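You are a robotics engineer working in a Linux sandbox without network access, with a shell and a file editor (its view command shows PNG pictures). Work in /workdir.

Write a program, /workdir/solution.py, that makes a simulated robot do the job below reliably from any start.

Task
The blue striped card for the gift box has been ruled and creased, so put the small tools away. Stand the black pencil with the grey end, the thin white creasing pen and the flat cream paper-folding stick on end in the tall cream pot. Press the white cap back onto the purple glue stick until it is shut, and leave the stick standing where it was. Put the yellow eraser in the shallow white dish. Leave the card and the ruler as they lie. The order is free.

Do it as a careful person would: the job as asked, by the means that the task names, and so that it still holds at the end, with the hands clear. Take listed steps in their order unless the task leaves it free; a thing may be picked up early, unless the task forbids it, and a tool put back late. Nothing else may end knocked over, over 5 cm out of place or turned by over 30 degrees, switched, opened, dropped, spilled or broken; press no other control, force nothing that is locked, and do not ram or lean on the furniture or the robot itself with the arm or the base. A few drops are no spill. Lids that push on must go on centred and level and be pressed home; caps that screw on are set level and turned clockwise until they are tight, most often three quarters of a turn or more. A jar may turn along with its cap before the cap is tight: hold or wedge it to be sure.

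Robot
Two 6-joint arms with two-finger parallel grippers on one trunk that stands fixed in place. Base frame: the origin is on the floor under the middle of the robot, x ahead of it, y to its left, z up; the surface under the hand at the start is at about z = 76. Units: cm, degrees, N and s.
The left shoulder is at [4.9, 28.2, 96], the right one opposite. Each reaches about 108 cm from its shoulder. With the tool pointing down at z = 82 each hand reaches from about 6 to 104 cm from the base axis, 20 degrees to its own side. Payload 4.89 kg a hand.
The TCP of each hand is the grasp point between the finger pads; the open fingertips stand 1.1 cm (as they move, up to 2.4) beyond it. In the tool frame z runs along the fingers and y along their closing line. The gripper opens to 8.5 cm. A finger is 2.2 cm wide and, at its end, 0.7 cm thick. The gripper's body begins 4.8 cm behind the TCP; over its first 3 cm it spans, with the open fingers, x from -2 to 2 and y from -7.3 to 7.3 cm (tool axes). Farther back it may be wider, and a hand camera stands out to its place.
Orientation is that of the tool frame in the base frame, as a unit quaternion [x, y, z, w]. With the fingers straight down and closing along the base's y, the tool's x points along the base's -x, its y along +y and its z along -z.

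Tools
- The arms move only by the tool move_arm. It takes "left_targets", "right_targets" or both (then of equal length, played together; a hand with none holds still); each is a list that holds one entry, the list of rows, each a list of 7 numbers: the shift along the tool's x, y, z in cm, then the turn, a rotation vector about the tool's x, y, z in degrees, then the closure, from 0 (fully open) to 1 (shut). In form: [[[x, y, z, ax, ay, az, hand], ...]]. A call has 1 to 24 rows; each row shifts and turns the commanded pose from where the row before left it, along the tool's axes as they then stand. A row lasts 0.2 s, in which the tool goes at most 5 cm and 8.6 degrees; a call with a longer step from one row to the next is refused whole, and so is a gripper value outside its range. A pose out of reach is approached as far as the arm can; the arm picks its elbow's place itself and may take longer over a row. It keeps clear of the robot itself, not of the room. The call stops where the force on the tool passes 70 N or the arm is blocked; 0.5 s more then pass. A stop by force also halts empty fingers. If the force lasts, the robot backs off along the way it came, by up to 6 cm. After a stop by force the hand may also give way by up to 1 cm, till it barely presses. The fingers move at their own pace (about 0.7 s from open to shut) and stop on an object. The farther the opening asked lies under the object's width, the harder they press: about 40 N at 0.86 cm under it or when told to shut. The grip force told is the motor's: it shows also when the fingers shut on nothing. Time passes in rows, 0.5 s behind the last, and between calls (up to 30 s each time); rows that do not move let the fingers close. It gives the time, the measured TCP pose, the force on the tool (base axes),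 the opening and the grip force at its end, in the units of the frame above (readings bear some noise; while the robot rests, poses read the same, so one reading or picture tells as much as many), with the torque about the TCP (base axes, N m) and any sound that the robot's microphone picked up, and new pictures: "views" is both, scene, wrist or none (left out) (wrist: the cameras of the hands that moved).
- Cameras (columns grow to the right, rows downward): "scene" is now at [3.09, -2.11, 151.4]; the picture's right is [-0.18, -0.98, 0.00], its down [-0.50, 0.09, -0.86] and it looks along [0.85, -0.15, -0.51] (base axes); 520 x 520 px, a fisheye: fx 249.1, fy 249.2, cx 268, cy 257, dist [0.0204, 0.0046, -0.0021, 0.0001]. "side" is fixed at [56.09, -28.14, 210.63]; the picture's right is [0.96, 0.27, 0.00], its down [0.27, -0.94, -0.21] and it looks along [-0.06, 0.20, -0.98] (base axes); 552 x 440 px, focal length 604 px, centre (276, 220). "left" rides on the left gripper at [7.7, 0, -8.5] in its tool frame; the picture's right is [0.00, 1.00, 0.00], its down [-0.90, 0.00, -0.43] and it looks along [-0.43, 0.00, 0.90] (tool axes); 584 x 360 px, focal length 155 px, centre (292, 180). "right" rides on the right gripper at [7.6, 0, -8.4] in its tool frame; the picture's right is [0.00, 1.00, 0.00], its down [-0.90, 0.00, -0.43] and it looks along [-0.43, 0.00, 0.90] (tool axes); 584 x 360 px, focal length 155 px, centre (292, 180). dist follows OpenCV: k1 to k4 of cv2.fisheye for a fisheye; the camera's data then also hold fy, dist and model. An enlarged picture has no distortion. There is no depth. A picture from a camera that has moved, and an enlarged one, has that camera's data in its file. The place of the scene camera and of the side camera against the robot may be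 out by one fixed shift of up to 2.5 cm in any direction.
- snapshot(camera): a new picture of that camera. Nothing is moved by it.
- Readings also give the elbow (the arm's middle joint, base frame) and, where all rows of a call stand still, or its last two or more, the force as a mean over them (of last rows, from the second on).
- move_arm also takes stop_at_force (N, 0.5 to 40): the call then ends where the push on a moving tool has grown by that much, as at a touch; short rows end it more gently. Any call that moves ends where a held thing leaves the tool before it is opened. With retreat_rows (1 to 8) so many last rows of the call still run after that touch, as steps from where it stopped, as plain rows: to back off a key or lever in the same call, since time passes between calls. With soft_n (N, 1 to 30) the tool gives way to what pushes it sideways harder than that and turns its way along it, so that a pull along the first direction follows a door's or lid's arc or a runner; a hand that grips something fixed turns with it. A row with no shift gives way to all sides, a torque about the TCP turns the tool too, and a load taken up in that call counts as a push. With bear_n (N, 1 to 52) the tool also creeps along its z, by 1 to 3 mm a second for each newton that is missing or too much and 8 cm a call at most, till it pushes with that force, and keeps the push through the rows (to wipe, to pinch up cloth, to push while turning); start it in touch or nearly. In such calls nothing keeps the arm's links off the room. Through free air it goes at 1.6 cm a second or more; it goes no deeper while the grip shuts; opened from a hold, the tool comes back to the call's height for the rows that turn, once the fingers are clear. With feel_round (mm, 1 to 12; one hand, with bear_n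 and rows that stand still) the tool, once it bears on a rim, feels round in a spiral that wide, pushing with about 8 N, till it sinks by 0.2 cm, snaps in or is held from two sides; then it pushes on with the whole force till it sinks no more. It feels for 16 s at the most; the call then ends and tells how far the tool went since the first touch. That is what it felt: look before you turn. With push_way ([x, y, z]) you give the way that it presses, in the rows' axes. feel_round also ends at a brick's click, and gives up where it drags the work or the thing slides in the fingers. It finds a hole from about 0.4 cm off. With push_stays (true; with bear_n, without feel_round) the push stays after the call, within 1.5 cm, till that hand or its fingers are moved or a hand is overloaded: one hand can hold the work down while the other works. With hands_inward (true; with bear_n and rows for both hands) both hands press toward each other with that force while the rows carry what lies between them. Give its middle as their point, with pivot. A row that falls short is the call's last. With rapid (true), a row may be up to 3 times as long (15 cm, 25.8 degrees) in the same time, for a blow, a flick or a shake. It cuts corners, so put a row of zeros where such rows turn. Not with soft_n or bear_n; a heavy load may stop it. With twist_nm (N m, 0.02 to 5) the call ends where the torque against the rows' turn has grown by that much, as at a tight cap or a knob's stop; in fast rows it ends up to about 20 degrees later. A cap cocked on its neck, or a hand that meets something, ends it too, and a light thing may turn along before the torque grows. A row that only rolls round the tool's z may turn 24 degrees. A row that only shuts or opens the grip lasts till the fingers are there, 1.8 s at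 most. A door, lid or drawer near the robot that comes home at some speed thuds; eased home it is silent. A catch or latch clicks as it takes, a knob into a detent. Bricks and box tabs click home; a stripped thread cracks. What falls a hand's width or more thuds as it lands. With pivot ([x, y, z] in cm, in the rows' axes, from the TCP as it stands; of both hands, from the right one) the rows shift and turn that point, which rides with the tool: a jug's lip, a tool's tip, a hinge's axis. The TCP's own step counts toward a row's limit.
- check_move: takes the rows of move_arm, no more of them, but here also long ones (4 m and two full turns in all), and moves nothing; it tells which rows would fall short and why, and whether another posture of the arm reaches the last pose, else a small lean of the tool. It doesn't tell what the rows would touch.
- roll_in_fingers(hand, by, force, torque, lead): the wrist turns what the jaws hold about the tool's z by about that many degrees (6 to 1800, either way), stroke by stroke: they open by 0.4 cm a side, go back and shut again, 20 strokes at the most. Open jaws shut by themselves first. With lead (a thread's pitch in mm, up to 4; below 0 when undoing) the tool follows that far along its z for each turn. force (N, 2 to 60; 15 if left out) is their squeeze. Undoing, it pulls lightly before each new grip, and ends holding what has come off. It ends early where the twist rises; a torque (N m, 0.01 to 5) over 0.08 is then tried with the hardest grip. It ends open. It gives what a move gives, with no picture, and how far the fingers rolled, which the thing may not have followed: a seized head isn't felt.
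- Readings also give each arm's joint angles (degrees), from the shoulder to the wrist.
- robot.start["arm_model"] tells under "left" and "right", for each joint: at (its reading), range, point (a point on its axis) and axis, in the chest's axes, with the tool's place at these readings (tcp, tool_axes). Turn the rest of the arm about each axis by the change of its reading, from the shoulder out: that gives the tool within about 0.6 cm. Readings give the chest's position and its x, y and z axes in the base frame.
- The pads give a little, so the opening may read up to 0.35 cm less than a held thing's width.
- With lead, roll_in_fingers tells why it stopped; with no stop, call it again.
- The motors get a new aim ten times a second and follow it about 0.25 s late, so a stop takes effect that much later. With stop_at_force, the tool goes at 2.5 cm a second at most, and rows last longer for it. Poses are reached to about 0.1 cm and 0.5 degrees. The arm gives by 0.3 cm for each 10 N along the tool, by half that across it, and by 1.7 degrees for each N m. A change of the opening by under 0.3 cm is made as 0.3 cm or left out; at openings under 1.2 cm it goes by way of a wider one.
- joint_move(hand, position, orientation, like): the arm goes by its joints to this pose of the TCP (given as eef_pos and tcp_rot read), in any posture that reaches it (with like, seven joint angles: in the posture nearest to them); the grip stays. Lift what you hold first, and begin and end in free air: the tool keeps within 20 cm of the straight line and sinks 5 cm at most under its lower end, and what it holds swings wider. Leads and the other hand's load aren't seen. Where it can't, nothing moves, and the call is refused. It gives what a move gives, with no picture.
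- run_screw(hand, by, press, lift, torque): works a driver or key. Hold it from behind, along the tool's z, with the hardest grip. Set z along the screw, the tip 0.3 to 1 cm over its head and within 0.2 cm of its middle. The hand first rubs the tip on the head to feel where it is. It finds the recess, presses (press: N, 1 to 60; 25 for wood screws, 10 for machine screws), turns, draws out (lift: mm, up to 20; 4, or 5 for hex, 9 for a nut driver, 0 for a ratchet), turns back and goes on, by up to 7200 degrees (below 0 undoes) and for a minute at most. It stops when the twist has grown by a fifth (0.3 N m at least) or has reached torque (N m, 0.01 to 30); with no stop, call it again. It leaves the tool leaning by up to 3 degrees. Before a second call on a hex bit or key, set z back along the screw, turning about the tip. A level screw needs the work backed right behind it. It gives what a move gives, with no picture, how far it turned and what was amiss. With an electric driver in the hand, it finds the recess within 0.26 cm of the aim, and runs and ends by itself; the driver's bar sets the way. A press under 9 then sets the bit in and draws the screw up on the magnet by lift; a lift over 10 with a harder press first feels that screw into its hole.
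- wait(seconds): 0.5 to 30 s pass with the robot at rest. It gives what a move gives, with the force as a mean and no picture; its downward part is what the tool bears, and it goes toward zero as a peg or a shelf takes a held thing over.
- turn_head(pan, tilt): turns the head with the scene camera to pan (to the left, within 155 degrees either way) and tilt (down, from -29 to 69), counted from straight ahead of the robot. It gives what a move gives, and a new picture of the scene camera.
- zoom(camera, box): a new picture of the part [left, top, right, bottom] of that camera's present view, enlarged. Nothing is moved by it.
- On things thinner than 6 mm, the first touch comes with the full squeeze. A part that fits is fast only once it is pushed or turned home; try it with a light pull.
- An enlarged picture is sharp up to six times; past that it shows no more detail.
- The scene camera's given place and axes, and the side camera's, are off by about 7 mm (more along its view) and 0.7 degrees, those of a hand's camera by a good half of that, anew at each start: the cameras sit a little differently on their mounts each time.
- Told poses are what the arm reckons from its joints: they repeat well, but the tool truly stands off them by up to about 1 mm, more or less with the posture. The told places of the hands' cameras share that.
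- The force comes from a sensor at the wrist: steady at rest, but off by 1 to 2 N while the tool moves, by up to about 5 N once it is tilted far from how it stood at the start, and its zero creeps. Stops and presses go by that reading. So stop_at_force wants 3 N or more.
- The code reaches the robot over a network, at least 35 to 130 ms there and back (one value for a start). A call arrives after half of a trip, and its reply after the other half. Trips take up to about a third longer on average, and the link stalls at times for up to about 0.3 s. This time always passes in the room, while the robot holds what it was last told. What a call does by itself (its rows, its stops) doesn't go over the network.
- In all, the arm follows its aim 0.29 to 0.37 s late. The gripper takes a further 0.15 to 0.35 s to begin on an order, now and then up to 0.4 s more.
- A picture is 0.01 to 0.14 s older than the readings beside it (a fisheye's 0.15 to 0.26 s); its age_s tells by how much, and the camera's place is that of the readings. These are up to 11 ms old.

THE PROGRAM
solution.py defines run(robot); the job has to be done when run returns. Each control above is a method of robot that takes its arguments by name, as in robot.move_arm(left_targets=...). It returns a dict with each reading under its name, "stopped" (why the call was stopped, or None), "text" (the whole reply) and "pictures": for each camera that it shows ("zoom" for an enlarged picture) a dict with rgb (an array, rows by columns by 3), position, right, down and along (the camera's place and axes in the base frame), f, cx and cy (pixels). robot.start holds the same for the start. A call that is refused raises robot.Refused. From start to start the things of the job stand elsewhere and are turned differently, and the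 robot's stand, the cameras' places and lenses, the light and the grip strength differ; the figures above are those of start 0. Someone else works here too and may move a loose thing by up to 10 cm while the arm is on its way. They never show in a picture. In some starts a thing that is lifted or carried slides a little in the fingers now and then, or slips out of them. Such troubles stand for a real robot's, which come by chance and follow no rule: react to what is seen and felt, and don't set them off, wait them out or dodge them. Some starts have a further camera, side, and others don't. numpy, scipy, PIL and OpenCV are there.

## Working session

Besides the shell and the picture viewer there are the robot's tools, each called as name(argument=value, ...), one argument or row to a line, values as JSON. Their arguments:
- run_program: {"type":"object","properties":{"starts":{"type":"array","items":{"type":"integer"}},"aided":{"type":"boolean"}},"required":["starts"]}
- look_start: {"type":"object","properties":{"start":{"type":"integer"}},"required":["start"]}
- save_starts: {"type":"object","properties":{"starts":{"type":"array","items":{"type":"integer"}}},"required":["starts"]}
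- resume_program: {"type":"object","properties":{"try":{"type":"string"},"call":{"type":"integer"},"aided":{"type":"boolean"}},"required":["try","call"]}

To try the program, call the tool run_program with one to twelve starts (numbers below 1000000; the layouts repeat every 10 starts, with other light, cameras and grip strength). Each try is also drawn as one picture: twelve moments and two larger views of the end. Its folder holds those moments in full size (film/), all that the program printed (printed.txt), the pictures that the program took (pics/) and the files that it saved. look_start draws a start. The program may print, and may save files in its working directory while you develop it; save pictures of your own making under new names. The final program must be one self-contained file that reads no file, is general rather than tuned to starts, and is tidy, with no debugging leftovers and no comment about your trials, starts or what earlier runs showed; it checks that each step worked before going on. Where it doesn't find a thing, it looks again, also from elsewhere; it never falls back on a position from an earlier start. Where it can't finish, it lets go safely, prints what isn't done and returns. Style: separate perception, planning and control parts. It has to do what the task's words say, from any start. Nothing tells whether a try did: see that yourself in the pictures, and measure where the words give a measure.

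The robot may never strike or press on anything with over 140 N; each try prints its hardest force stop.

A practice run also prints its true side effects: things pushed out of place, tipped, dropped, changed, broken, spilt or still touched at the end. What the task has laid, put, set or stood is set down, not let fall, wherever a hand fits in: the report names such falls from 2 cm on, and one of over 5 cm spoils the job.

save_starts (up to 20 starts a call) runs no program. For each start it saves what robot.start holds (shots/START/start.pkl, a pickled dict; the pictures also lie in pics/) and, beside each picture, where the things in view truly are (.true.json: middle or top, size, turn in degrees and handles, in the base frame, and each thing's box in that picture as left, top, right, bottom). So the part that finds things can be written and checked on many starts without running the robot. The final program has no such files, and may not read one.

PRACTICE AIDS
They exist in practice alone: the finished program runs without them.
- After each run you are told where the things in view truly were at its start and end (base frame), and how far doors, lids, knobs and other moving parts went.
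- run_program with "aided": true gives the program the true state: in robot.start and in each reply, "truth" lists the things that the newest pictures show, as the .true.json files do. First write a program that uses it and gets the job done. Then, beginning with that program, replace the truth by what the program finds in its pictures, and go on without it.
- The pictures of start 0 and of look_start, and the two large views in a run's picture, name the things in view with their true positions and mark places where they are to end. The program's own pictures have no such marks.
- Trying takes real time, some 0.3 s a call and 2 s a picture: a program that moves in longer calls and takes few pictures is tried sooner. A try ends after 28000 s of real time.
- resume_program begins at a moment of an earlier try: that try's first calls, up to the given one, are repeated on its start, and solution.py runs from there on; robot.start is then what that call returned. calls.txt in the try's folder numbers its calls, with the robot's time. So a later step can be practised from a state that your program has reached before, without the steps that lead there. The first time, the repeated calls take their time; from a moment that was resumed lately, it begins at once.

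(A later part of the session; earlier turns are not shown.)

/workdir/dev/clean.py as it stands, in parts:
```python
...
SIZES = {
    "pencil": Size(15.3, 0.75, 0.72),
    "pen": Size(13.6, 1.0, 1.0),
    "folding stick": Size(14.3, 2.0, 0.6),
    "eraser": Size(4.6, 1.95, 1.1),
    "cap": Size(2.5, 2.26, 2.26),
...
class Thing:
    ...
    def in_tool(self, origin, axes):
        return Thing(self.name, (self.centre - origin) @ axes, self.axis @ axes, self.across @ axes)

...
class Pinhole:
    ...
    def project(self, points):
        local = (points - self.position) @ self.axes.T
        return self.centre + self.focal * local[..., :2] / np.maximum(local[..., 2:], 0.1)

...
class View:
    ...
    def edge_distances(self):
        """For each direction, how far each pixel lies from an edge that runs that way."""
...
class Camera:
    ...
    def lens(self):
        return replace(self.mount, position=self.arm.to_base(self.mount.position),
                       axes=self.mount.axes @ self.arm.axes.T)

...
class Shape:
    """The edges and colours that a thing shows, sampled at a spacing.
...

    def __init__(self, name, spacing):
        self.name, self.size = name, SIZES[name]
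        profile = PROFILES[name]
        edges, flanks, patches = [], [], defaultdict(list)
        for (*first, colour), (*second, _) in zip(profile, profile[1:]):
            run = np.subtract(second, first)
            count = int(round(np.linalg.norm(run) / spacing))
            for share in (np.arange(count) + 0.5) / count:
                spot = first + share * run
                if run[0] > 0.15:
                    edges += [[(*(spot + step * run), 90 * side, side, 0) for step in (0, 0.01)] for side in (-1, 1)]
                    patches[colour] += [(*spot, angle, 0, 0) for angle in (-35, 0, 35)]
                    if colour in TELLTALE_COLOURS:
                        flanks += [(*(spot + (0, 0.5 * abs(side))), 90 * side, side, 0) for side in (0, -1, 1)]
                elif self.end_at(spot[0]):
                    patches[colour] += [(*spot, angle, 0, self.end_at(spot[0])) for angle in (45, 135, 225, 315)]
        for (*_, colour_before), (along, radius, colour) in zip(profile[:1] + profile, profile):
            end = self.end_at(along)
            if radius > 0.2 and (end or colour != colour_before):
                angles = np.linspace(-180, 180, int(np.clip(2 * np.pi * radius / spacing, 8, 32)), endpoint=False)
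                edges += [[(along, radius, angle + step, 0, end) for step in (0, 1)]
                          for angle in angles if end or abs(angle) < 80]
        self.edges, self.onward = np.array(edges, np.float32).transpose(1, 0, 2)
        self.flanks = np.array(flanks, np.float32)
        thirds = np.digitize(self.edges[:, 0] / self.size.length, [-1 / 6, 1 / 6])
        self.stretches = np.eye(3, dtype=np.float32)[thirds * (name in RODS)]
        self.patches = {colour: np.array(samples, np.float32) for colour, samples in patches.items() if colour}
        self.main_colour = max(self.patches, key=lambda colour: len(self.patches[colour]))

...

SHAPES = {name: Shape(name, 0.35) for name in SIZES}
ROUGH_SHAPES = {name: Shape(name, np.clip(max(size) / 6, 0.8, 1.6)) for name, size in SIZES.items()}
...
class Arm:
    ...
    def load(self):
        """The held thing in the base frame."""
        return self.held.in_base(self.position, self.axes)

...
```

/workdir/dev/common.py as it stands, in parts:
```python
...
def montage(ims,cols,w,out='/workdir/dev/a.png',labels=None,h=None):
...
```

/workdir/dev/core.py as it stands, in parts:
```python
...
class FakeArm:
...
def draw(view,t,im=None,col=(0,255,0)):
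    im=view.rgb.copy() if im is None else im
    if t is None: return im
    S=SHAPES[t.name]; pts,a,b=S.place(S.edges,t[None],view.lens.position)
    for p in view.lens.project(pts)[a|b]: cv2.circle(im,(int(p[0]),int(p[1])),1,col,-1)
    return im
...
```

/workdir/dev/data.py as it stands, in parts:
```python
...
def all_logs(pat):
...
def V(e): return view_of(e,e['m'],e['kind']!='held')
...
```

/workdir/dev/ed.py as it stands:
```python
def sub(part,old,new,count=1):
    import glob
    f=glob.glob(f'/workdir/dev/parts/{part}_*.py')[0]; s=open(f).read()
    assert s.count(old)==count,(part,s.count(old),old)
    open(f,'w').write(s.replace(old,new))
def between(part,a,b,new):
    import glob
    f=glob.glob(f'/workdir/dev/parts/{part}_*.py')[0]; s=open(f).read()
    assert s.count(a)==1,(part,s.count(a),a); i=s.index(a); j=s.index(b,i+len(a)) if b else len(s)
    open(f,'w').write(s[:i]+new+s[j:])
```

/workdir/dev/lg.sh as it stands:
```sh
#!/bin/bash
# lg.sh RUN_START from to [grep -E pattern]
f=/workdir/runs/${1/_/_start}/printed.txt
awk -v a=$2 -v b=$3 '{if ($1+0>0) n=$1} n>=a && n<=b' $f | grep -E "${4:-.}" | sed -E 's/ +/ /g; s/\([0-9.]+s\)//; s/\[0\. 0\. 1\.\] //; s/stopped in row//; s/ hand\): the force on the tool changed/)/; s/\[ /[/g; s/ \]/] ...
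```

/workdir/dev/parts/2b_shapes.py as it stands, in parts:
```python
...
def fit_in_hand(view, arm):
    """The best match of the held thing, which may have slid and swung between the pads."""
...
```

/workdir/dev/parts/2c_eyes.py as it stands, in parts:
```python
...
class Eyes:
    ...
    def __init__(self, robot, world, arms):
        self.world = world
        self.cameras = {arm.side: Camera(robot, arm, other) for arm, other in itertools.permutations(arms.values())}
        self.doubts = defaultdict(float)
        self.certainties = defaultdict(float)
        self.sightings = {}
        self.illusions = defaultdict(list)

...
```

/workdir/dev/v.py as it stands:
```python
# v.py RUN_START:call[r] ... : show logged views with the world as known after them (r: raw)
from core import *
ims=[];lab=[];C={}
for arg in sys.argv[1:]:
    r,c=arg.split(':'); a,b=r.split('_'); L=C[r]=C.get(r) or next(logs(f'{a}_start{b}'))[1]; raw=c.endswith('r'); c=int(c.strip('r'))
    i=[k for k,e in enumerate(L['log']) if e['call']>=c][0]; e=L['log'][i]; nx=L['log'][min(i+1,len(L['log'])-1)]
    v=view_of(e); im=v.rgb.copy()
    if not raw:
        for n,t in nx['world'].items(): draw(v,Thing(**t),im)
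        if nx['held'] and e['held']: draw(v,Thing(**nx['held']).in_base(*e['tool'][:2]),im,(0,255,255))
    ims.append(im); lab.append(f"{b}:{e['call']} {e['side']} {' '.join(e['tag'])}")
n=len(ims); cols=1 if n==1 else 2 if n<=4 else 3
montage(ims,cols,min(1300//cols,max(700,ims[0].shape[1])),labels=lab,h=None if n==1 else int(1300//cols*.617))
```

run_program(
  starts=[129,130,133,136,137,138],
  aided=true,
)

```text
start 129: the program ran to its end; ended at 371 s after 201 calls; force stops 0; side effects: none; picture: runs/016_start129/film.png
truly, at the start (base frame, cm): graphite pencil middle [64.8, 0.5, 76.4], turned 4.0 degrees; brush pot middle [43.3, -33.4, 80.5], turned -141.0 degrees; creasing pen middle [64.7, -11.6, 76.5], turned -63.0 degrees; paper burnisher middle [71.9, -23.0, 76.3], turned -82.0 degrees; glue stick middle [56.0, 6.9, 79.7], turned 167.0 degrees; eraser middle [69.5, -34.0, 76.5], turned -112.0 degrees; bead dish middle [38.0, -16.2, 77.9], turned -98.0 degrees; glue stick cap middle [43.0, 0.0, 77.2], turned -90.0 degrees; striped card middle [72.5, 10.4, 76.0], its own corners [[57.5, 21.4, 76.0], [57.3, 0.0, 76.0], [87.0, -0.4, 76.0], [87.2, 21.1, 76.0]], 100% lying open; gift tag middle [62.0, -36.0, 76.0], its own corners [[57.2, -33.4, 76.0], [57.8, -39.4, 76.0], [66.7, -38.6, 76.0], [66.2, -32.6, 76.0]], 100% lying open; gift tag middle [61.5, -45.5, 76.0], its own corners [[57.4, -42.0, 76.0], [56.7, -47.9, 76.0], [65.6, -49.0, 76.0], [66.3, -43.1, 76.0]], 100% lying open; star stamp middle [74.0, -48.0, 79.0], turned -98.0 degrees; bonbon charm middle [65.4, 29.0, 76.3], turned -117.0 degrees; ink pad lid middle [62.4, -58.0, 77.7], turned to -0.0 degrees (shut 0.0, open 150.0); wooden star middle [77.4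, -38.0, 76.2], turned -90.0 degrees; ink pad middle [62.5, -58.0, 76.7], turned -90.0 degrees
truly, at the end (base frame, cm): graphite pencil middle [41.4, -33.4, 83.9], turned -126.0 degrees; brush pot middle [43.3, -33.4, 80.5], turned -141.0 degrees; creasing pen middle [41.4, -34.1, 83.1], turned 69.0 degrees; paper burnisher middle [43.0, -34.5, 82.9], turned -116.0 degrees; glue stick middle [56.0, 6.9, 79.7], turned 169.0 degrees; eraser middle [38.0, -16.1, 77.2], turned -120.0 degrees; bead dish middle [38.0, -16.2, 77.9], turned -98.0 degrees
truly, parts that move: ink pad lid turns from 0 (shut) to 150 (open) degrees: -0 at the start, -0 to -0 on the way, -0 at the end

start 130: the program ran to its end; ended at 422 s after 239 calls; force stops 0; side effects: none; picture: runs/016_start130/film.png
truly, at the start (base frame, cm): graphite pencil middle [72.1, 27.5, 76.4], turned -134.0 degrees; brush pot middle [47.7, 2.2, 80.5], turned -115.0 degrees; creasing pen middle [81.0, -9.4, 76.5], turned -104.0 degrees; paper burnisher middle [70.7, -11.5, 76.3], turned 72.0 degrees; glue stick middle [40.9, -3.5, 79.7], turned 127.0 degrees; eraser middle [66.6, 2.6, 76.5], turned -148.0 degrees; bead dish middle [51.9, -30.7, 77.9], turned 5.0 degrees; bonbon charm middle [70.4, 39.0, 76.3], turned -117.0 degrees; striped card middle [77.5, 20.4, 76.0], its own corners [[62.5, 31.4, 76.0], [62.3, 10.0, 76.0], [92.0, 9.6, 76.0], [92.2, 31.1, 76.0]], 100% lying open; glue stick cap middle [48.0, 10.0, 77.2], turned -90.0 degrees; gift tag middle [67.0, -26.0, 76.0], its own corners [[62.3, -23.4, 76.0], [62.8, -29.4, 76.0], [71.7, -28.6, 76.0], [71.2, -22.6, 76.0]], 100% lying open; gift tag middle [66.5, -35.5, 76.0], its own corners [[62.4,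 -32.0, 76.0], [61.7, -37.9, 76.0], [70.6, -39.0, 76.0], [71.3, -33.1, 76.0]], 100% lying open
truly, at the end (base frame, cm): graphite pencil middle [49.1, 3.4, 83.5], turned 165.0 degrees; brush pot middle [47.7, 2.2, 80.5], turned -115.0 degrees; creasing pen middle [48.5, 0.5, 82.9], turned 172.0 degrees; paper burnisher middle [48.8, 2.1, 82.9], turned -11.0 degrees; glue stick middle [40.9, -3.5, 79.7], turned 125.0 degrees; eraser middle [51.8, -30.8, 77.2], turned -150.0 degrees; bead dish middle [51.9, -30.7, 77.9], turned 5.0 degrees
truly, parts that move: ink pad lid turns from 0 (shut) to 150 (open) degrees: -0 at the start, -0 to -0 on the way, -0 at the end

start 133: the program ran to its end; ended at 365 s after 204 calls; force stops 0; side effects: none; picture: runs/016_start133/film.png
truly, at the start (base frame, cm): graphite pencil middle [76.5, 29.2, 76.4], turned 158.0 degrees; brush pot middle [50.1, -4.9, 80.5], turned -156.0 degrees; creasing pen middle [64.8, -13.9, 76.5], turned -45.0 degrees; paper burnisher middle [70.3, 6.3, 76.3], turned 10.0 degrees; glue stick middle [55.5, 21.1, 79.7], turned -47.0 degrees; eraser middle [88.9, -8.7, 76.5], turned 43.0 degrees; bead dish middle [53.1, -36.3, 77.9], turned 126.0 degrees; gift tag middle [67.0, -26.0, 76.0], its own corners [[62.3, -23.4, 76.0], [62.8, -29.4, 76.0], [71.7, -28.6, 76.0], [71.2, -22.6, 76.0]], 100% lying open; gift tag middle [66.5, -35.5, 76.0], its own corners [[62.4, -32.0, 76.0], [61.7, -37.9, 76.0], [70.6, -39.0, 76.0], [71.3, -33.1, 76.0]], 100% lying open; wooden star middle [82.4, -28.0, 76.2], turned -90.0 degrees; star stamp middle [79.0, -38.0, 79.0], turned -98.0 degrees; glue stick cap middle [48.0, 10.0, 77.2], turned -90.0 degrees; striped card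 middle [77.5, 20.4, 76.0], its own corners [[62.5, 31.4, 76.0], [62.3, 10.0, 76.0], [92.0, 9.6, 76.0], [92.2, 31.1, 76.0]], 100% lying open; bonbon charm middle [70.4, 39.0, 76.3], turned -117.0 degrees; ink pad lid middle [67.4, -48.0, 77.7], turned to -0.0 degrees (shut 0.0, open 150.0); ink pad middle [67.5, -48.0, 76.7], turned -90.0 degrees
truly, at the end (base frame, cm): graphite pencil middle [50.4, -6.3, 83.4], turned -174.0 degrees; brush pot middle [49.1, -4.9, 80.5], turned -156.0 degrees; creasing pen middle [50.3, -3.1, 83.1], turned -8.0 degrees; paper burnisher middle [50.3, -4.8, 82.9], turned 2.0 degrees; glue stick middle [55.5, 21.1, 79.7], turned -46.0 degrees; eraser middle [53.2, -36.3, 77.2], turned 30.0 degrees; bead dish middle [53.1, -36.3, 77.9], turned 126.0 degrees
truly, parts that move: ink pad lid turns from 0 (shut) to 150 (open) degrees: -0 at the start, -0 to -0 on the way, -0 at the end

start 136: the program ran to its end; ended at 349 s after 205 calls; force stops 0; side effects: none; picture: runs/016_start136/film.png
truly, at the start (base frame, cm): graphite pencil middle [69.9, 15.9, 76.4], turned 106.0 degrees; brush pot middle [53.9, 12.3, 80.5], turned 102.0 degrees; creasing pen middle [69.6, -15.8, 76.5], turned 40.0 degrees; paper burnisher middle [73.7, -2.6, 76.3], turned -36.0 degrees; glue stick middle [37.2, 14.9, 79.7], turned 36.0 degrees; eraser middle [84.1, -32.0, 76.5], turned -101.0 degrees; bead dish middle [56.0, -8.4, 77.9], turned 3.0 degrees; gift tag middle [62.0, -31.0, 76.0], its own corners [[57.2, -28.4, 76.0], [57.8, -34.4, 76.0], [66.7, -33.6, 76.0], [66.2, -27.6, 76.0]], 100% lying open; gift tag middle [61.5, -40.5, 76.0], its own corners [[57.4, -37.0, 76.0], [56.7, -42.9, 76.0], [65.6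, -44.0, 76.0], [66.3, -38.1, 76.0]], 100% lying open; bonbon charm middle [65.4, 34.0, 76.3], turned -117.0 degrees; wooden star middle [77.4, -33.0, 76.2], turned -90.0 degrees; star stamp middle [74.0, -43.0, 79.0], turned -98.0 degrees; striped card middle [72.5, 15.4, 76.0], its own corners [[57.5, 26.4, 76.0], [57.3, 5.0, 76.0], [87.0, 4.6, 76.0], [87.2, 26.1, 76.0]], 100% lying open; ink pad lid middle [62.4, -53.0, 77.7], turned to -0.0 degrees (shut 0.0, open 150.0); ink pad middle [62.5, -53.0, 76.7], turned -90.0 degrees; wrapped sweet middle [88.5, -24.5, 76.6], turned -105.0 degrees
truly, at the end (base frame, cm): graphite pencil middle [55.5, 10.8, 83.9], turned -152.0 degrees; brush pot middle [53.9, 12.3, 80.5], turned 102.0 degrees; creasing pen middle [55.7, 11.6, 83.0], turned -152.0 degrees; paper burnisher middle [54.8, 12.9, 82.8], turned -150.0 degrees; glue stick middle [37.2, 14.9, 79.7], turned 37.0 degrees; eraser middle [55.9, -8.6, 77.2], turned -105.0 degrees; bead dish middle [56.0, -8.4, 77.9], turned 3.0 degrees
truly, parts that move: ink pad lid turns from 0 (shut) to 150 (open) degrees: -0 at the start, -0 to -0 on the way, -0 at the end

start 137: the program ran to its end; ended at 352 s after 193 calls; force stops 0; side effects: none; picture: runs/016_start137/film.png
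truly, at the start (base frame, cm): graphite pencil middle [81.7, 7.0, 76.4], turned -158.0 degrees; brush pot middle [40.9, -2.7, 80.5], turned -136.0 degrees; creasing pen middle [54.9, -6.6, 76.5], turned -69.0 degrees; paper burnisher middle [57.1, -22.7, 76.3], turned -160.0 degrees; glue stick middle [41.2, 34.7, 79.7], turned 105.0 degrees; eraser middle [77.1, -21.3, 76.5], turned 97.0 degrees; bead dish middle [42.4, -26.1, 77.9], turned 172.0 degrees; gift tag middle [62.0, -31.0, 76.0], its own corners [[57.2, -28.4, 76.0], [57.8, -34.4, 76.0], [66.7, -33.6, 76.0], [66.2, -27.6, 76.0]], 100% lying open; gift tag middle [61.5, -40.5, 76.0], its own corners [[57.4, -37.0, 76.0], [56.7, -42.9, 76.0], [65.6, -44.0, 76.0], [66.3, -38.1, 76.0]], 100% lying open; star stamp middle [74.0, -43.0, 79.0], turned -98.0 degrees; glue stick cap middle [43.0, 5.0, 77.2], turned -90.0 degrees; wooden star middle [77.4, -33.0, 76.2], turned -90.0 degrees; ink pad lid middle [62.4, -53.0, 77.7], turned to -0.0 degrees (shut 0.0, open 150.0); ink pad middle [62.5, -53.0, 76.7], turned -90.0 degrees; bonbon charm middle [65.4, 34.0, 76.3], turned -117.0 degrees; striped card middle [72.5, 15.4, 76.0], its own corners [[57.5, 26.4, 76.0], [57.3, 5.0, 76.0], [87.0, 4.6, 76.0], [87.2, 26.1, 76.0]], 100% lying open
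truly, at the end (base frame, cm): graphite pencil middle [42.6, -1.5, 83.8], turned -17.0 degrees; brush pot middle [40.9, -2.7, 80.5], turned -136.0 degrees; creasing pen middle [41.8, -4.2, 83.0], turned -4.0 degrees; paper burnisher middle [42.0, -2.8, 82.9], turned 169.0 degrees; glue stick middle [41.2, 34.7, 79.7], turned 107.0 degrees; eraser middle [42.6, -26.4, 77.2], turned 105.0 degrees; bead dish middle [42.4, -26.1, 77.9], turned 172.0 degrees
truly, parts that move: ink pad lid turns from 0 (shut) to 150 (open) degrees: -0 at the start, -0 to -0 on the way, -0 at the end; spare drawer slides from 0 (shut) to 90 (open) mm: 0 at the start, 0 to 0 on the way, 0 at the end

start 138: the program ran to its end; ended at 362 s after 196 calls; force stops 0; side effects: none; picture: runs/016_start138/film.png
truly, at the start (base frame, cm): graphite pencil middle [66.0, 22.8, 76.4], turned 170.0 degrees; brush pot middle [47.9, -6.8, 80.5], turned 55.0 degrees; creasing pen middle [64.3, -5.4, 76.5], turned -101.0 degrees; paper burnisher middle [74.2, -17.7, 76.3], turned 85.0 degrees; glue stick middle [42.7, 29.3, 79.7], turned 169.0 degrees; eraser middle [71.0, 6.3, 76.5], turned -15.0 degrees; bead dish middle [42.0, -32.8, 77.9], turned 151.0 degrees; bonbon charm middle [70.4, 39.0, 76.3], turned -117.0 degrees; striped card middle [77.5, 20.4, 76.0], its own corners [[62.5, 31.4, 76.0], [62.3, 10.0, 76.0], [92.0, 9.6, 76.0], [92.2, 31.1, 76.0]], 100% lying open; glue stick cap middle [48.0, 10.0, 77.2], turned -90.0 degrees; gift tag middle [67.0, -26.0, 76.0], its own corners [[62.3, -23.4, 76.0], [62.8, -29.4, 76.0], [71.7, -28.6, 76.0], [71.2, -22.6, 76.0]], 100% lying open; gift tag middle [66.5, -35.5, 76.0], its own corners [[62.4, -32.0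, 76.0], [61.7, -37.9, 76.0], [70.6, -39.0, 76.0], [71.3, -33.1, 76.0]], 100% lying open
truly, at the end (base frame, cm): graphite pencil middle [49.3, -5.3, 83.6], turned 175.0 degrees; brush pot middle [47.9, -6.8, 80.5], turned 55.0 degrees; creasing pen middle [48.7, -8.5, 82.8], turned -170.0 degrees; paper burnisher middle [49.0, -6.8, 82.9], turned 4.0 degrees; glue stick middle [42.6, 29.3, 79.7], turned 168.0 degrees; eraser middle [41.6, -32.9, 77.2], turned -17.0 degrees; bead dish middle [42.0, -32.8, 77.9], turned 151.0 degrees; glue stick cap middle [42.6, 29.3, 83.1], turned -137.0 degrees
truly, parts that move: ink pad lid turns from 0 (shut) to 150 (open) degrees: -0 at the start, -0 to -0 on the way, -0 at the end
```

```bash
cd /workdir/dev && python rep.py 016
```

```text
016_start129 | @53 hook 1.05 | @55 snap | on 0.79 z83.03 | T=370.6 cpu 124
016_start130 | @60 hook 1.06 | @62 snap | on 0.77 z83.09 | @114 Setback with the folding stick: the right arm stopped: stopped in row 6 (right hand): the held thing left the tool; the commanded pose is now the meas | T=421.7 cpu 172
016_start133 | @55 hook 1.05 | @57 snap | on 0.83 z83.01 | @111 [fit_in_hand folding stick 0.66 e0.9] | T=364.5 cpu 126
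016_start136 | @59 hook 0.96 | @61 snap | on 0.83 z83.1 | T=349.3 cpu 126
016_start137 | @51 hook 1.05 | @53 snap | on 0.85 z82.99 | T=351.8 cpu 133
016_start138 | @56 hook 1.05 | @58 snap | on 0.83 z83. | T=361.8 cpu 126
```

View /workdir/runs/016_start129/film.png

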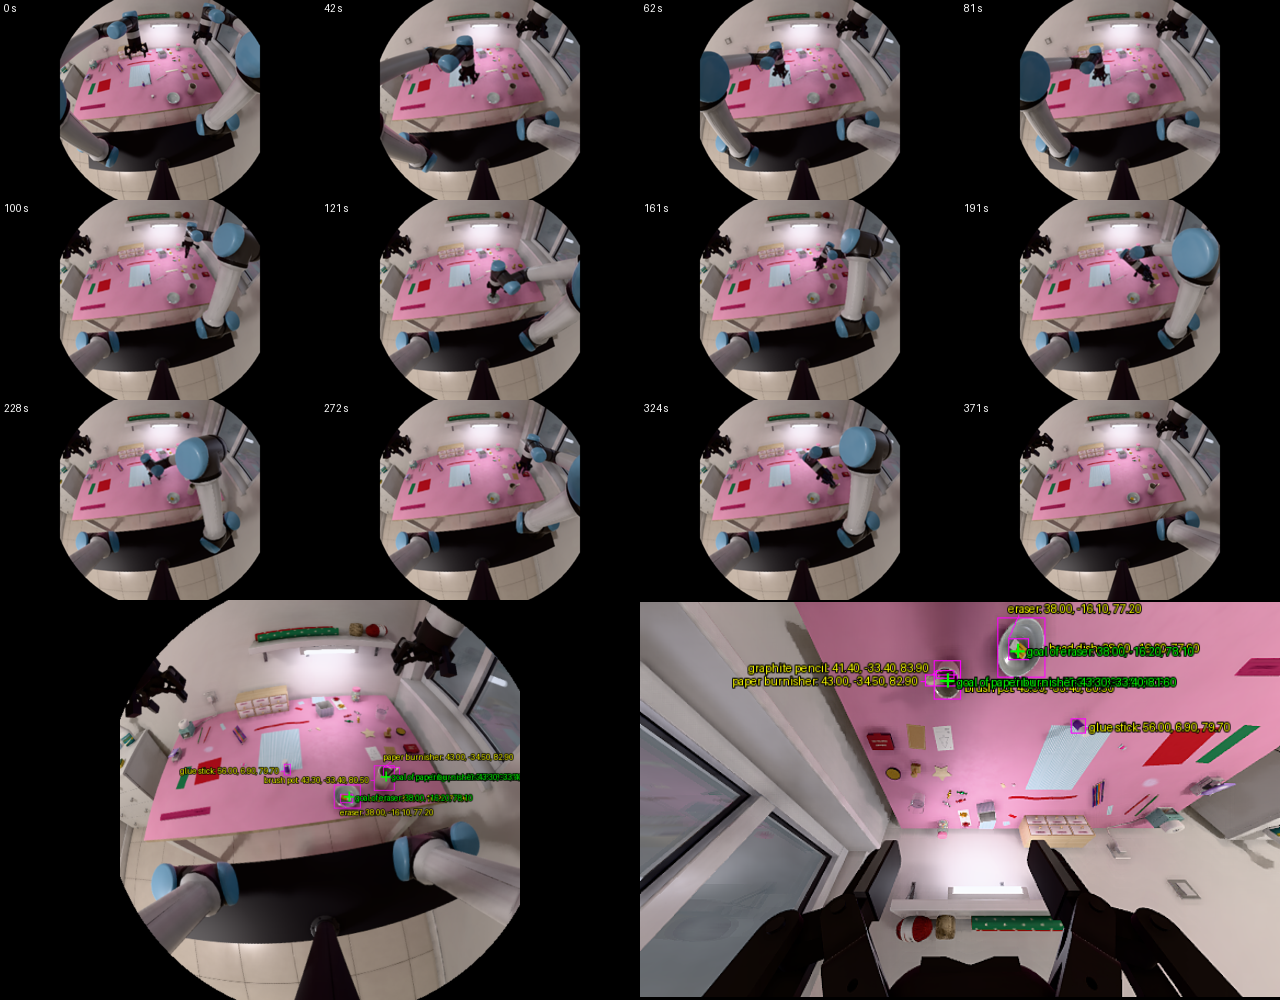

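```bash
cd /workdir/dev && python - <<'EOF'
import pickle,numpy as np
np.set_printoptions(precision=2,suppress=True)
L=pickle.load(open('/workdir/runs/016_start133/log.pkl','rb'))['log']; last=None
for e in L:
    t=e['truth'].get('pot')
    if t and 'pot' in e['fresh']:
        c=np.array(t['centre'])
        if last is None or np.linalg.norm(c-last)>0.05: print(e['call'],e['clock'],e['tag'],c, 'prev', prev if last is not None else '')
        last=c; prev=e['call']
EOF
./lg.sh 016_133 100 128 "stop|go|leave|fit_in_hand|pick|HEARD|confirm"; echo; ./lg.sh 016_130 104 150 "stop|go |leave|fit_in_hand|pick|HEARD|confirm|Setback|best .*folding|recover"
```

```text
5 7.7 ('calib',) [50.1 -4.9 80.5] prev 
115 181.4 ('track', 'pot') [49.1 -4.9 80.5] prev 111
 100 158.7 stop:  9 (left) [75.53 7.45 78.53] [0. 0.6 1.5]
 104 162.7 fit_in_hand -> 0.75 <folding stick [70.19 6.34 79.] [0.98 0.19 0.03] err [-0.01 -0.06 -0.3]> 
 107 162.7 go left [54.06 -4.73 99.78 0. -48.95] pot
 111 170.3 fit_in_hand -> 0.66 <folding stick [55.24 -4.81 93.48] [0.2 0.02 0.98] err [0.74 -0.01 -0.42]> 
 114 181.4 stop:  14 (left) [50.42 -4.77 88.91] [-0.4 0.6 1.]
 115 181.4 leave left 0.80 [-2.64 -0.01 3.]
 117 185.5 confirm left folding stick
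 118 185.5 go right [55.11 -9.37 97. 0. 0.]
 124 201.1 pick pen
 124 201.1 go right [67.78 -17.12 82.77 -45.18 20.] pen

 106 161.4 stop:  9 (right) [68.87 -16.57 78.51] [0. 0.3 0.2]
 110 165.2 fit_in_hand -> 0.75 <folding stick [70.57 -11.36 79.18] [0.33 0.94 -0.01] err [-0.03 0.14 -0.02]> 
 113 165.2 go right [51.55 1.27 99.74 -15. -50.83] pot
 114 168.8 stop:  6 (right hand): the held thing left the tool; [68.85 -16.6 92.4] [-0.9 -0.1 -0.6]
Setback with the folding stick: the right arm stopped:  6 (right hand): the held thing left the tool; the commanded pose is now the measured one.
 114 168.8 recover 
 131 180.3 best 0.59 <folding stick [68.42 -13.33 76.3] [0.39 0.92 0.] err [-0.58 0.07 0.]> next [0.52]
 131 180.3 best 0.71 <folding stick [69.4 -13.45 76.3] [0.39 0.92 0.] err [0.4 -0.05 0.]> next [0.64]
 131 180.3 go right [53.66 -2.19 97. 0. 0.]
 134 210.3 pick folding stick
 134 210.3 go right [71.53 -8.43 82.77 66.96 20.] folding stick
 141 232.3 stop:  8 (right) [71.07 -8.21 78.51] [-0.1 -1.7 -0.2]
 145 236.1 fit_in_hand -> 0.69 <folding stick [68.87 -13.46 79.13] [0.38 0.92 0.04] err [-0.13 -0.06 -0.07]> 
 148 236.1 go right [51.8 1.2 99.98 -15. -49.06] pot
```

```bash
cd /workdir/dev && export OMP_NUM_THREADS=1 OPENBLAS_NUM_THREADS=1 && grep -h "fit_in_hand.*folding" ../runs/01[456]*/printed.txt | sed -E 's/ +/ /g' | cut -c1-140; cat e_held.py; python v.py 016_133:104 016_133:111 016_133:104r 016_133:111r
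```

```text
 219 322.0 fit_in_hand -> 0.78 <folding stick [ 77.54 -24.15 79.03] [-0.09 1. -0.03] err [-0.06 0.25 -0.17]> (0.4s)
 227 329.9 fit_in_hand -> 0.67 <folding stick [ 54.6 -15.34 93.86] [-0.24 0.15 -0.96] err [ 0.1 -0.04 -0.04]> (0.5s)
 256 413.9 fit_in_hand -> 0.84 <folding stick [ 74.69 -25.99 79. ] [-0.89 -0.46 -0.03] err [-0.31 -0.29 -0.2 ]> (0.4s)
 264 422.3 fit_in_hand -> 0.64 <folding stick [48.95 2.23 93.14] [-0.26 0.07 -0.96] err [ 0.25 -0.07 -1.06]> (0.5s)
 175 281.5 fit_in_hand -> 0.68 <folding stick [70.2 6.36 79.04] [0.98 0.19 0.05] err [ 0. -0.04 -0.26]> (0.4s)
 181 288.0 fit_in_hand -> 0.69 <folding stick [54.48 -4.71 93.51] [ 0.32 -0. 0.95] err [ 0.08 0.09 -0.29]> (0.5s)
 175 272.7 fit_in_hand -> 0.74 <folding stick [ 72.95 -21.08 79.16] [0.91 0.42 0. ] err [-0.05 -0.08 -0.14]> (0.4s)
 182 279.6 fit_in_hand -> 0.65 <folding stick [59.01 11.89 93.56] [0.21 0.12 0.97] err [ 0.01 0.09 -0.24]> (0.5s)
 90 107.5 fit_in_hand -> 0.67 <folding stick [ 75.67 -10.87 79.16] [-0.94 -0.35 0.01] err [-0.03 0.13 -0.04]> (0.5s)
 106 136.0 fit_in_hand -> 0.75 <folding stick [53.13 0.01 79.17] [ 0.86 -0.51 0. ] err [ 0.03 -0.19 -0.13]> (0.5s)
 121 158.3 fit_in_hand -> 0.75 <folding stick [52.82 0.05 79.12] [ 0.87 -0.5 0.02] err [-0.08 -0.05 -0.08]> (0.4s)
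 136 180.5 fit_in_hand -> 0.72 <folding stick [53. 0.03 79.18] [ 0.86 -0.5 0.02] err [-0.1 -0.07 -0.12]> (0.4s)
 106 158.8 fit_in_hand -> 0.75 <folding stick [73.74 -2.99 79.18] [ 0.82 -0.58 -0.03] err [ 0.14 -0.29 -0.02]> (0.4s)
 115 167.9 fit_in_hand -> 0.63 <folding stick [57.68 14.38 94.04] [-0.27 -0.18 -0.95] err [-0.02 -0.12 -0.06]> (0.5s)
 122 210.0 fit_in_hand -> 0.79 <folding stick [ 56.87 -22.73 79.12] [-0.94 -0.34 -0.02] err [-0.23 -0.03 -0.08]> (0.4s)
 130 218.6 fit_in_hand -> 0.64 <folding stick [ 41.15 -16.29 94.15] [-0.09 0.34 -0.94] err [-0.05 0.01 0.15]> (0.5s)
 158 236.0 fit_in_hand -> 0.82 <folding stick [ 74. -17.78 79.2 ] [ 0.09 1. -0.01] err [-0.1 -0.08 -0.1 ]> (0.4s)
 165 244.5 fit_in_hand -> 0.73 <folding stick [52.39 -9.16 93.64] [ 0.16 -0.09 0.98] err [ 0.09 0.04 -0.16]> (0.5s)
 207 334.3 fit_in_hand -> 0.77 <folding stick [ 71.76 -22.88 79.16] [ 0.12 -0.99 0.01] err [-0.04 0.12 -0.04]> (0.4s)
 214 341.2 fit_in_hand -> 0.66 <folding stick [ 41.14 -37.07 94.3 ] [-0.18 -0.31 0.93] err [-0.06 0.13 0.3 ]> (0.4s)
 104 147.8 fit_in_hand -> 0.74 <folding stick [ 77.5 -24.22 79. ] [-0.09 1. -0.02] err [ 0. 0.18 -0.2 ]> (0.5s)
 111 154.7 fit_in_hand -> 0.65 <folding stick [ 54.33 -15.29 93.63] [-0.27 0.17 -0.95] err [ 0.23 -0.09 -0.27]> (0.6s)
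 99 151.6 fit_in_hand -> 0.83 <folding stick [ 74.63 -26.08 78.88] [-0.89 -0.45 -0.03] err [-0.37 -0.38 -0.32]> (0.5s)
 107 159.9 fit_in_hand -> 0.67 <folding stick [48.97 2.03 93.41] [-0.27 0.08 -0.96] err [ 0.27 -0.07 -0.99]> (0.6s)
 103 160.4 fit_in_hand -> 0.79 <folding stick [ 72.81 -20.87 79.13] [ 0.91 0.41 -0.01] err [-0.19 0.03 -0.07]> (0.5s)
 112 171.9 fit_in_hand -> 0.61 <folding stick [58.8 11.7 93.34] [-0.26 -0.13 -0.96] err [-0.1 0. -0.16]> (0.5s)
 108 140.1 fit_in_hand -> 0.67 <folding stick [ 75.54 -11.45 79.17] [-0.94 -0.35 0.02] err [-0.16 -0.15 -0.13]> (0.5s)
 115 147.8 fit_in_hand -> 0.45 <folding stick [ 70.31 -27.35 93.58] [-0.25 0.14 -0.96] err [ 0.21 -0.15 -0.32]> (0.5s)
 134 187.1 fit_in_hand -> 0.74 <folding stick [ 70.6 -11.3 79.16] [ 0.33 0.95 -0.02] err [-0. 0.2 -0.14]> (0.5s)
 143 196.2 fit_in_hand -> 0.62 <folding stick [57.87 0.55 93.71] [-0.24 0.08 -0.97] err [ 0.07 0.05 -0.19]> (0.6s)
 100 167.5 fit_in_hand -> 0.75 <folding stick [ 71.78 -22.83 79.1 ] [ 0.13 -0.99 0.01] err [-0.02 0.17 -0.1 ]> (0.7s)
 108 175.8 fit_in_hand -> 0.65 <folding stick [ 41.07 -37.19 94.09] [-0.19 -0.3 0.93] err [-0.13 0.11 0.19]> (0.7s)
 110 165.2 fit_in_hand -> 0.75 <folding stick [ 70.57 -11.36 79.18] [ 0.33 0.94 -0.01] err [-0.03 0.14 -0.02]> (0.6s)
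 145 236.1 fit_in_hand -> 0.69 <folding stick [ 68.87 -13.46 79.13] [0.38 0.92 0.04] err [-0.13 -0.06 -0.07]> (0.7s)
 153 244.5 fit_in_hand -> 0.68 <folding stick [52.34 1.13 93.82] [ 0.29 -0.08 0.95] err [ 0.14 0.03 -0.08]> (0.7s)
 104 162.7 fit_in_hand -> 0.75 <folding stick [70.19 6.34 79. ] [0.98 0.19 0.03] err [-0.01 -0.06 -0.3 ]> (0.6s)
 111 170.3 fit_in_hand -> 0.66 <folding stick [55.24 -4.81 93.48] [0.2 0.02 0.98] err [ 0.74 -0.01 -0.42]> (0.6s)
 105 157.0 fit_in_hand -> 0.81 <folding stick [73.62 -2.85 79.19] [ 0.81 -0.59 -0.01] err [ 0.02 -0.15 -0.01]> (0.6s)
 114 166.3 fit_in_hand -> 0.68 <folding stick [57.64 14.58 93.56] [-0.25 -0.14 -0.96] err [ 0.04 0.08 -0.24]> (0.6s)
 94 161.7 fit_in_hand -> 0.77 <folding stick [ 57.03 -22.67 79.24] [-0.94 -0.35 0. ] err [-0.07 0.03 -0.06]> (0.7s)
 101 168.7 fit_in_hand -> 0.66 <folding stick [45.15 -4.13 93.84] [-0.3 0.09 -0.95] err [ 0.05 -0.13 -0.06]> (0.7s)
 102 169.6 fit_in_hand -> 0.69 <folding stick [ 74.23 -17.62 79.03] [0.1 0.99 0.03] err [ 0.03 0.08 -0.17]> (0.7s)
 110 179.5 fit_in_hand -> 0.64 <folding stick [52.5 -6.91 93.58] [ 0.31 -0. 0.95] err [ 0.2 -0.01 -0.22]> (0.7s)
from data import *
def f(run,L):
    for e in L['log']:
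        if e['kind']!='held' or e['held']['name']=='eraser' or run=='013_start121' and 95<e['call']<150: continue
        n=e['held']['name']
        if n in RODS and e['truth'][n]['foot_top_z'][0]<77.5 and e['truth'][n]['centre'][2]>82 or n not in e['fresh']: continue
        v=V(e)
        for pert in(0,1):
            a=FakeArm(e); h0=a.held
            if pert: a.held=a.held.moved(np.r_[a.held.axis*RANDOM.choice([-1,1])*RANDOM.uniform(0.2,0.7),0,RANDOM.normal(0,8),0],np.array([0,0,2.]))
            sc,t=fit_in_hand(v,a); err=(t.centre-e['truth'][n]['centre'])@a.axes; ang=np.degrees(np.cross(h0.axis,t.axis@a.axes)[1])
            yield n,pert,(sc,*err,ang),e['id'],draw(v,t) if sc<.45 or np.abs(err).max()>.6 else None
A=over(f,sys.argv[1]); R=defaultdict(list)
for n,p,r,*_ in A: R[n,p].append(r)
for n,r in sorted(R.items()):
    r=np.array(r); print(n,len(r),'score',np.percentile(r[:,0],(0,10,50)),'mean',r[:,1:].mean(0),'sd',r[:,1:].std(0),'max',np.abs(r[:,1:]).max(0))
B=[a for a in A if a[4] is not None and not a[1]][:12]
if B: montage([b[4] for b in B],3,430,labels=[f"{b[3]} {np.array(b[2]).round(2)}" for b in B])
```

View /workdir/dev/a.png

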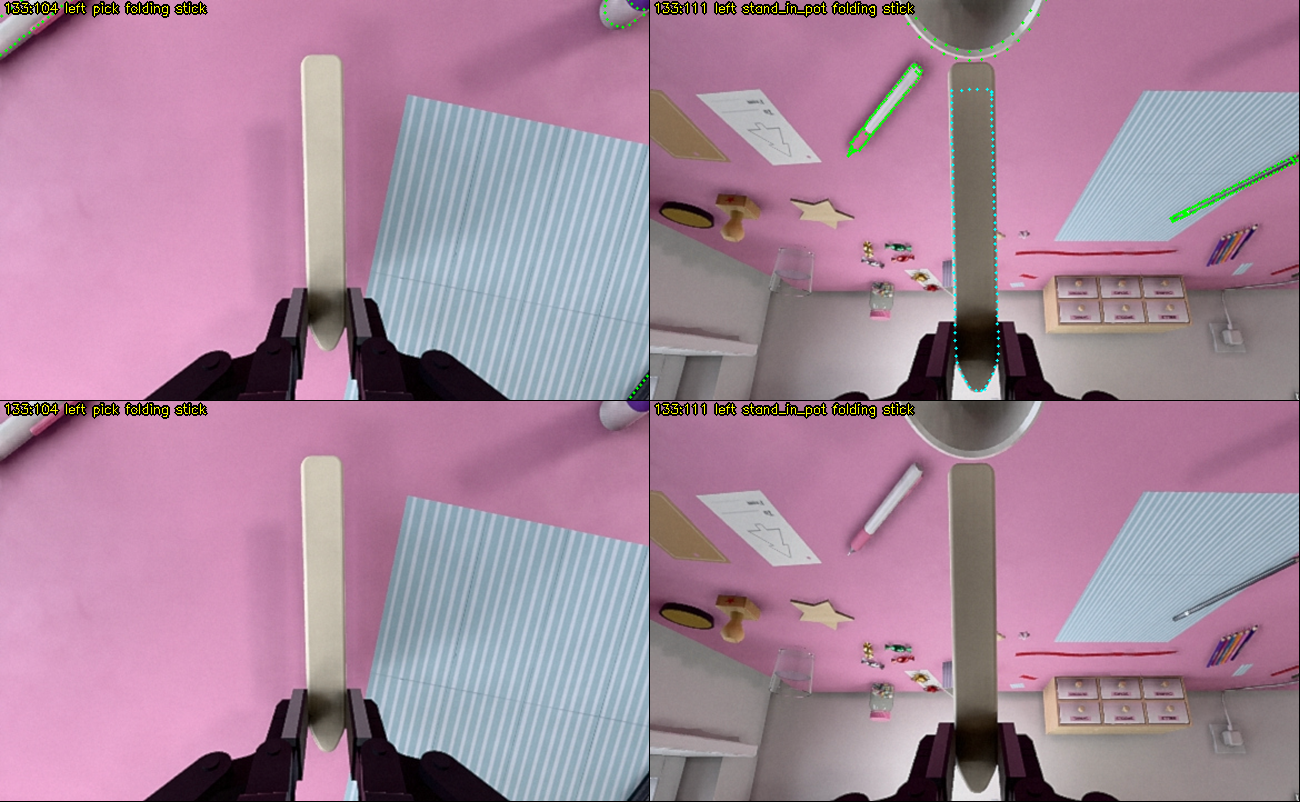

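```bash
cd /workdir/dev && export OMP_NUM_THREADS=1 OPENBLAS_NUM_THREADS=1 && python e_held.py 014,015,016 && python - <<'EOF'
from ed import *
sub('2b','''                edges += [[(along, radius, angle + step, 0, end) for step in (0, 1)]
                          for angle in angles if end or abs(angle) < 80]
''','''                ring = [[(along, radius, angle + step, 0, end) for step in (0, 1)]
                        for angle in angles if end or abs(angle) < 80]
                edges += ring * (end_weight if end else 1)
''')
sub('2b','def __init__(self, name, spacing):','def __init__(self, name, spacing, end_weight=1):')
sub('2b','''SHAPES = {name: Shape(name, 0.35) for name in SIZES}''','''SHAPES = {name: Shape(name, 0.35, 3 if name == "folding stick" else 1) for name in SIZES}''')
EOF
echo; python e_held.py 014,015,016
```

```text
('cap', 0) 89 score [0.68 0.72 0.78] mean [-0.07 -0.    0.15  0.17] sd [0.08 0.07 0.07 0.5 ] max [0.2  0.25 0.26 3.04]
('cap', 1) 89 score [0.67 0.71 0.77] mean [-0.06 -0.    0.14  0.38] sd [0.11 0.07 0.11 1.34] max [0.5  0.26 0.45 6.46]
('folding stick', 0) 43 score [0.44 0.62 0.7 ] mean [ 0.09 -0.02  0.18 -1.29] sd [0.17 0.08 0.22 1.84] max [0.65 0.17 0.91 8.15]
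('folding stick', 1) 43 score [0.45 0.61 0.69] mean [ 0.05 -0.02  0.22 -1.3 ] sd [0.23 0.08 0.29 3.47] max [ 0.67  0.17  0.93 13.54]
('pen', 0) 43 score [0.31 0.52 0.66] mean [-0.04  0.04 -0.05 -0.06] sd [0.11 0.14 0.12 1.75] max [0.26 0.32 0.32 7.05]
('pen', 1) 43 score [0.3  0.51 0.66] mean [-0.04  0.04 -0.04 -0.38] sd [0.13 0.14 0.18 3.35] max [ 0.29  0.32  0.58 13.21]
('pencil', 0) 41 score [0.4  0.57 0.7 ] mean [ 0.06 -0.    0.05 -0.01] sd [0.16 0.09 0.18 1.75] max [0.47 0.2  0.63 6.65]
('pencil', 1) 41 score [0.38 0.57 0.69] mean [ 0.05 -0.    0.09 -0.07] sd [0.31 0.09 0.34 3.48] max [0.99 0.2  0.95 9.75]

('cap', 0) 89 score [0.68 0.72 0.78] mean [-0.07 -0.    0.15  0.17] sd [0.08 0.07 0.07 0.5 ] max [0.2  0.25 0.26 3.04]
('cap', 1) 89 score [0.67 0.71 0.77] mean [-0.06 -0.    0.14  0.38] sd [0.11 0.07 0.11 1.34] max [0.5  0.26 0.45 6.46]
('folding stick', 0) 43 score [0.4  0.6  0.66] mean [ 0.09 -0.02  0.14 -1.1 ] sd [0.19 0.09 0.26 1.97] max [0.93 0.18 1.31 8.2 ]
('folding stick', 1) 43 score [0.39 0.57 0.66] mean [ 0.05 -0.02  0.18 -1.32] sd [0.23 0.08 0.3  3.79] max [ 0.82  0.17  1.07 13.73]
('pen', 0) 43 score [0.31 0.52 0.66] mean [-0.04  0.04 -0.05 -0.06] sd [0.11 0.14 0.12 1.75] max [0.26 0.32 0.32 7.05]
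('pen', 1) 43 score [0.3  0.51 0.66] mean [-0.04  0.04 -0.04 -0.38] sd [0.13 0.14 0.18 3.35] max [ 0.29  0.32  0.58 13.21]
('pencil', 0) 41 score [0.4  0.57 0.7 ] mean [ 0.06 -0.    0.05 -0.01] sd [0.16 0.09 0.18 1.75] max [0.47 0.2  0.63 6.65]
('pencil', 1) 41 score [0.38 0.57 0.69] mean [ 0.05 -0.    0.09 -0.07] sd [0.31 0.09 0.34 3.48] max [0.99 0.2  0.95 9.75]
```

```bash
cd /workdir/dev && export OMP_NUM_THREADS=1 OPENBLAS_NUM_THREADS=1 && cp parts_v2/2b_shapes.py /tmp/old2b.py && python - <<'EOF'
from ed import *
sub('2b','''                ring = [[(along, radius, angle + step, 0, end) for step in (0, 1)]
                        for angle in angles if end or abs(angle) < 80]
                edges += ring * (end_weight if end else 1)
''','''                edges += [[(along, radius, angle + step, 0, end) for step in (0, 1)]
                          for angle in angles if end or abs(angle) < 80]
''')
sub('2b','def __init__(self, name, spacing, end_weight=1):','def __init__(self, name, spacing):')
sub('2b','''SHAPES = {name: Shape(name, 0.35, 3 if name == "folding stick" else 1) for name in SIZES}''','''SHAPES = {name: Shape(name, 0.35) for name in SIZES}''')
EOF
cat > t_fs.py <<'EOF'
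from data import *
ims=[];lab=[]
for r,c in (('016_start133',111),('015_start122',107),('014_start122',264),('015_start122',99),('015_start125',115),('016_start137',101)):
    L=next(all_logs(r))[1]; e=[e for e in L['log'] if e['call']==c][0]; v=V(e); a=FakeArm(e)
    m=fit_in_hand(v,a); T=e['truth']['folding stick']
    print(r,c,'gap',a.gap,'score',round(m.score,2),'prior',a.held.centre,a.held.axis,'fit',m.thing.in_tool(a.position,a.axes).centre,m.thing.axis@a.axes,'true',(T['centre']-a.position)@a.axes,T['tilt'],T['size'] if 'size' in T else '')
    im=v.rgb.copy(); im[v.edge_distances.min(0)==0]=(255,0,0); draw(v,m.thing,im)
    P=v.lens.project(m.thing.centre); im=im[:,int(P[0])-60:int(P[0])+60]
    ims.append(cv2.resize(im,None,fx=1.8,fy=1.8,interpolation=cv2.INTER_NEAREST)); lab.append(f'{r[-3:]}:{c}')
montage(ims,6,216,labels=lab,h=648)
EOF
python t_fs.py
```

```text
016_start133 111 gap 2.01 score 0.62 prior [ 4.2  -0.13  4.34] [-0.93  0.01 -0.38] fit [ 4.1  -0.05  4.72] [-0.9   0.02 -0.43] true [ 4.21 -0.06  4.19] 69 [14.3, 2.0, 0.6]
015_start122 107 gap 1.99 score 0.68 prior [ 4.72 -0.12  4.58] [0.93 0.   0.36] fit [4.86 0.   4.97] [0.91 0.   0.4 ] true [4.28 0.01 4.11] 69 [14.3, 2.0, 0.6]
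014_start122 264 gap 1.99 score 0.68 prior [ 4.66 -0.13  4.44] [ 0.93 -0.    0.37] fit [5.01 0.01 5.09] [ 0.9  -0.    0.43] true [4.37 0.01 4.17] 69 [14.3, 2.0, 0.6]
015_start122 99 gap 1.99 score 0.84 prior [ 4.36 -0.06  4.09] [0.94 0.   0.34] fit [ 4.74 -0.12  4.57] [0.93 0.   0.37] true [4.35 0.05 4.1 ] 0 [14.3, 2.0, 0.6]
015_start125 115 gap 2.0 score 0.45 prior [ 4.51 -0.08  3.47] [ 0.98 -0.    0.19] fit [4.56 0.06 3.75] [ 0.97 -0.    0.23] true [4.41 0.08 3.35] 72 [14.3, 2.0, 0.6]
016_start137 101 gap 2.0 score 0.66 prior [4.38 0.05 4.1 ] [0.94 0.01 0.34] fit [ 4.32 -0.05  4.17] [0.94 0.   0.35] true [4.27 0.06 4.06] 71 [14.3, 2.0, 0.6]
```

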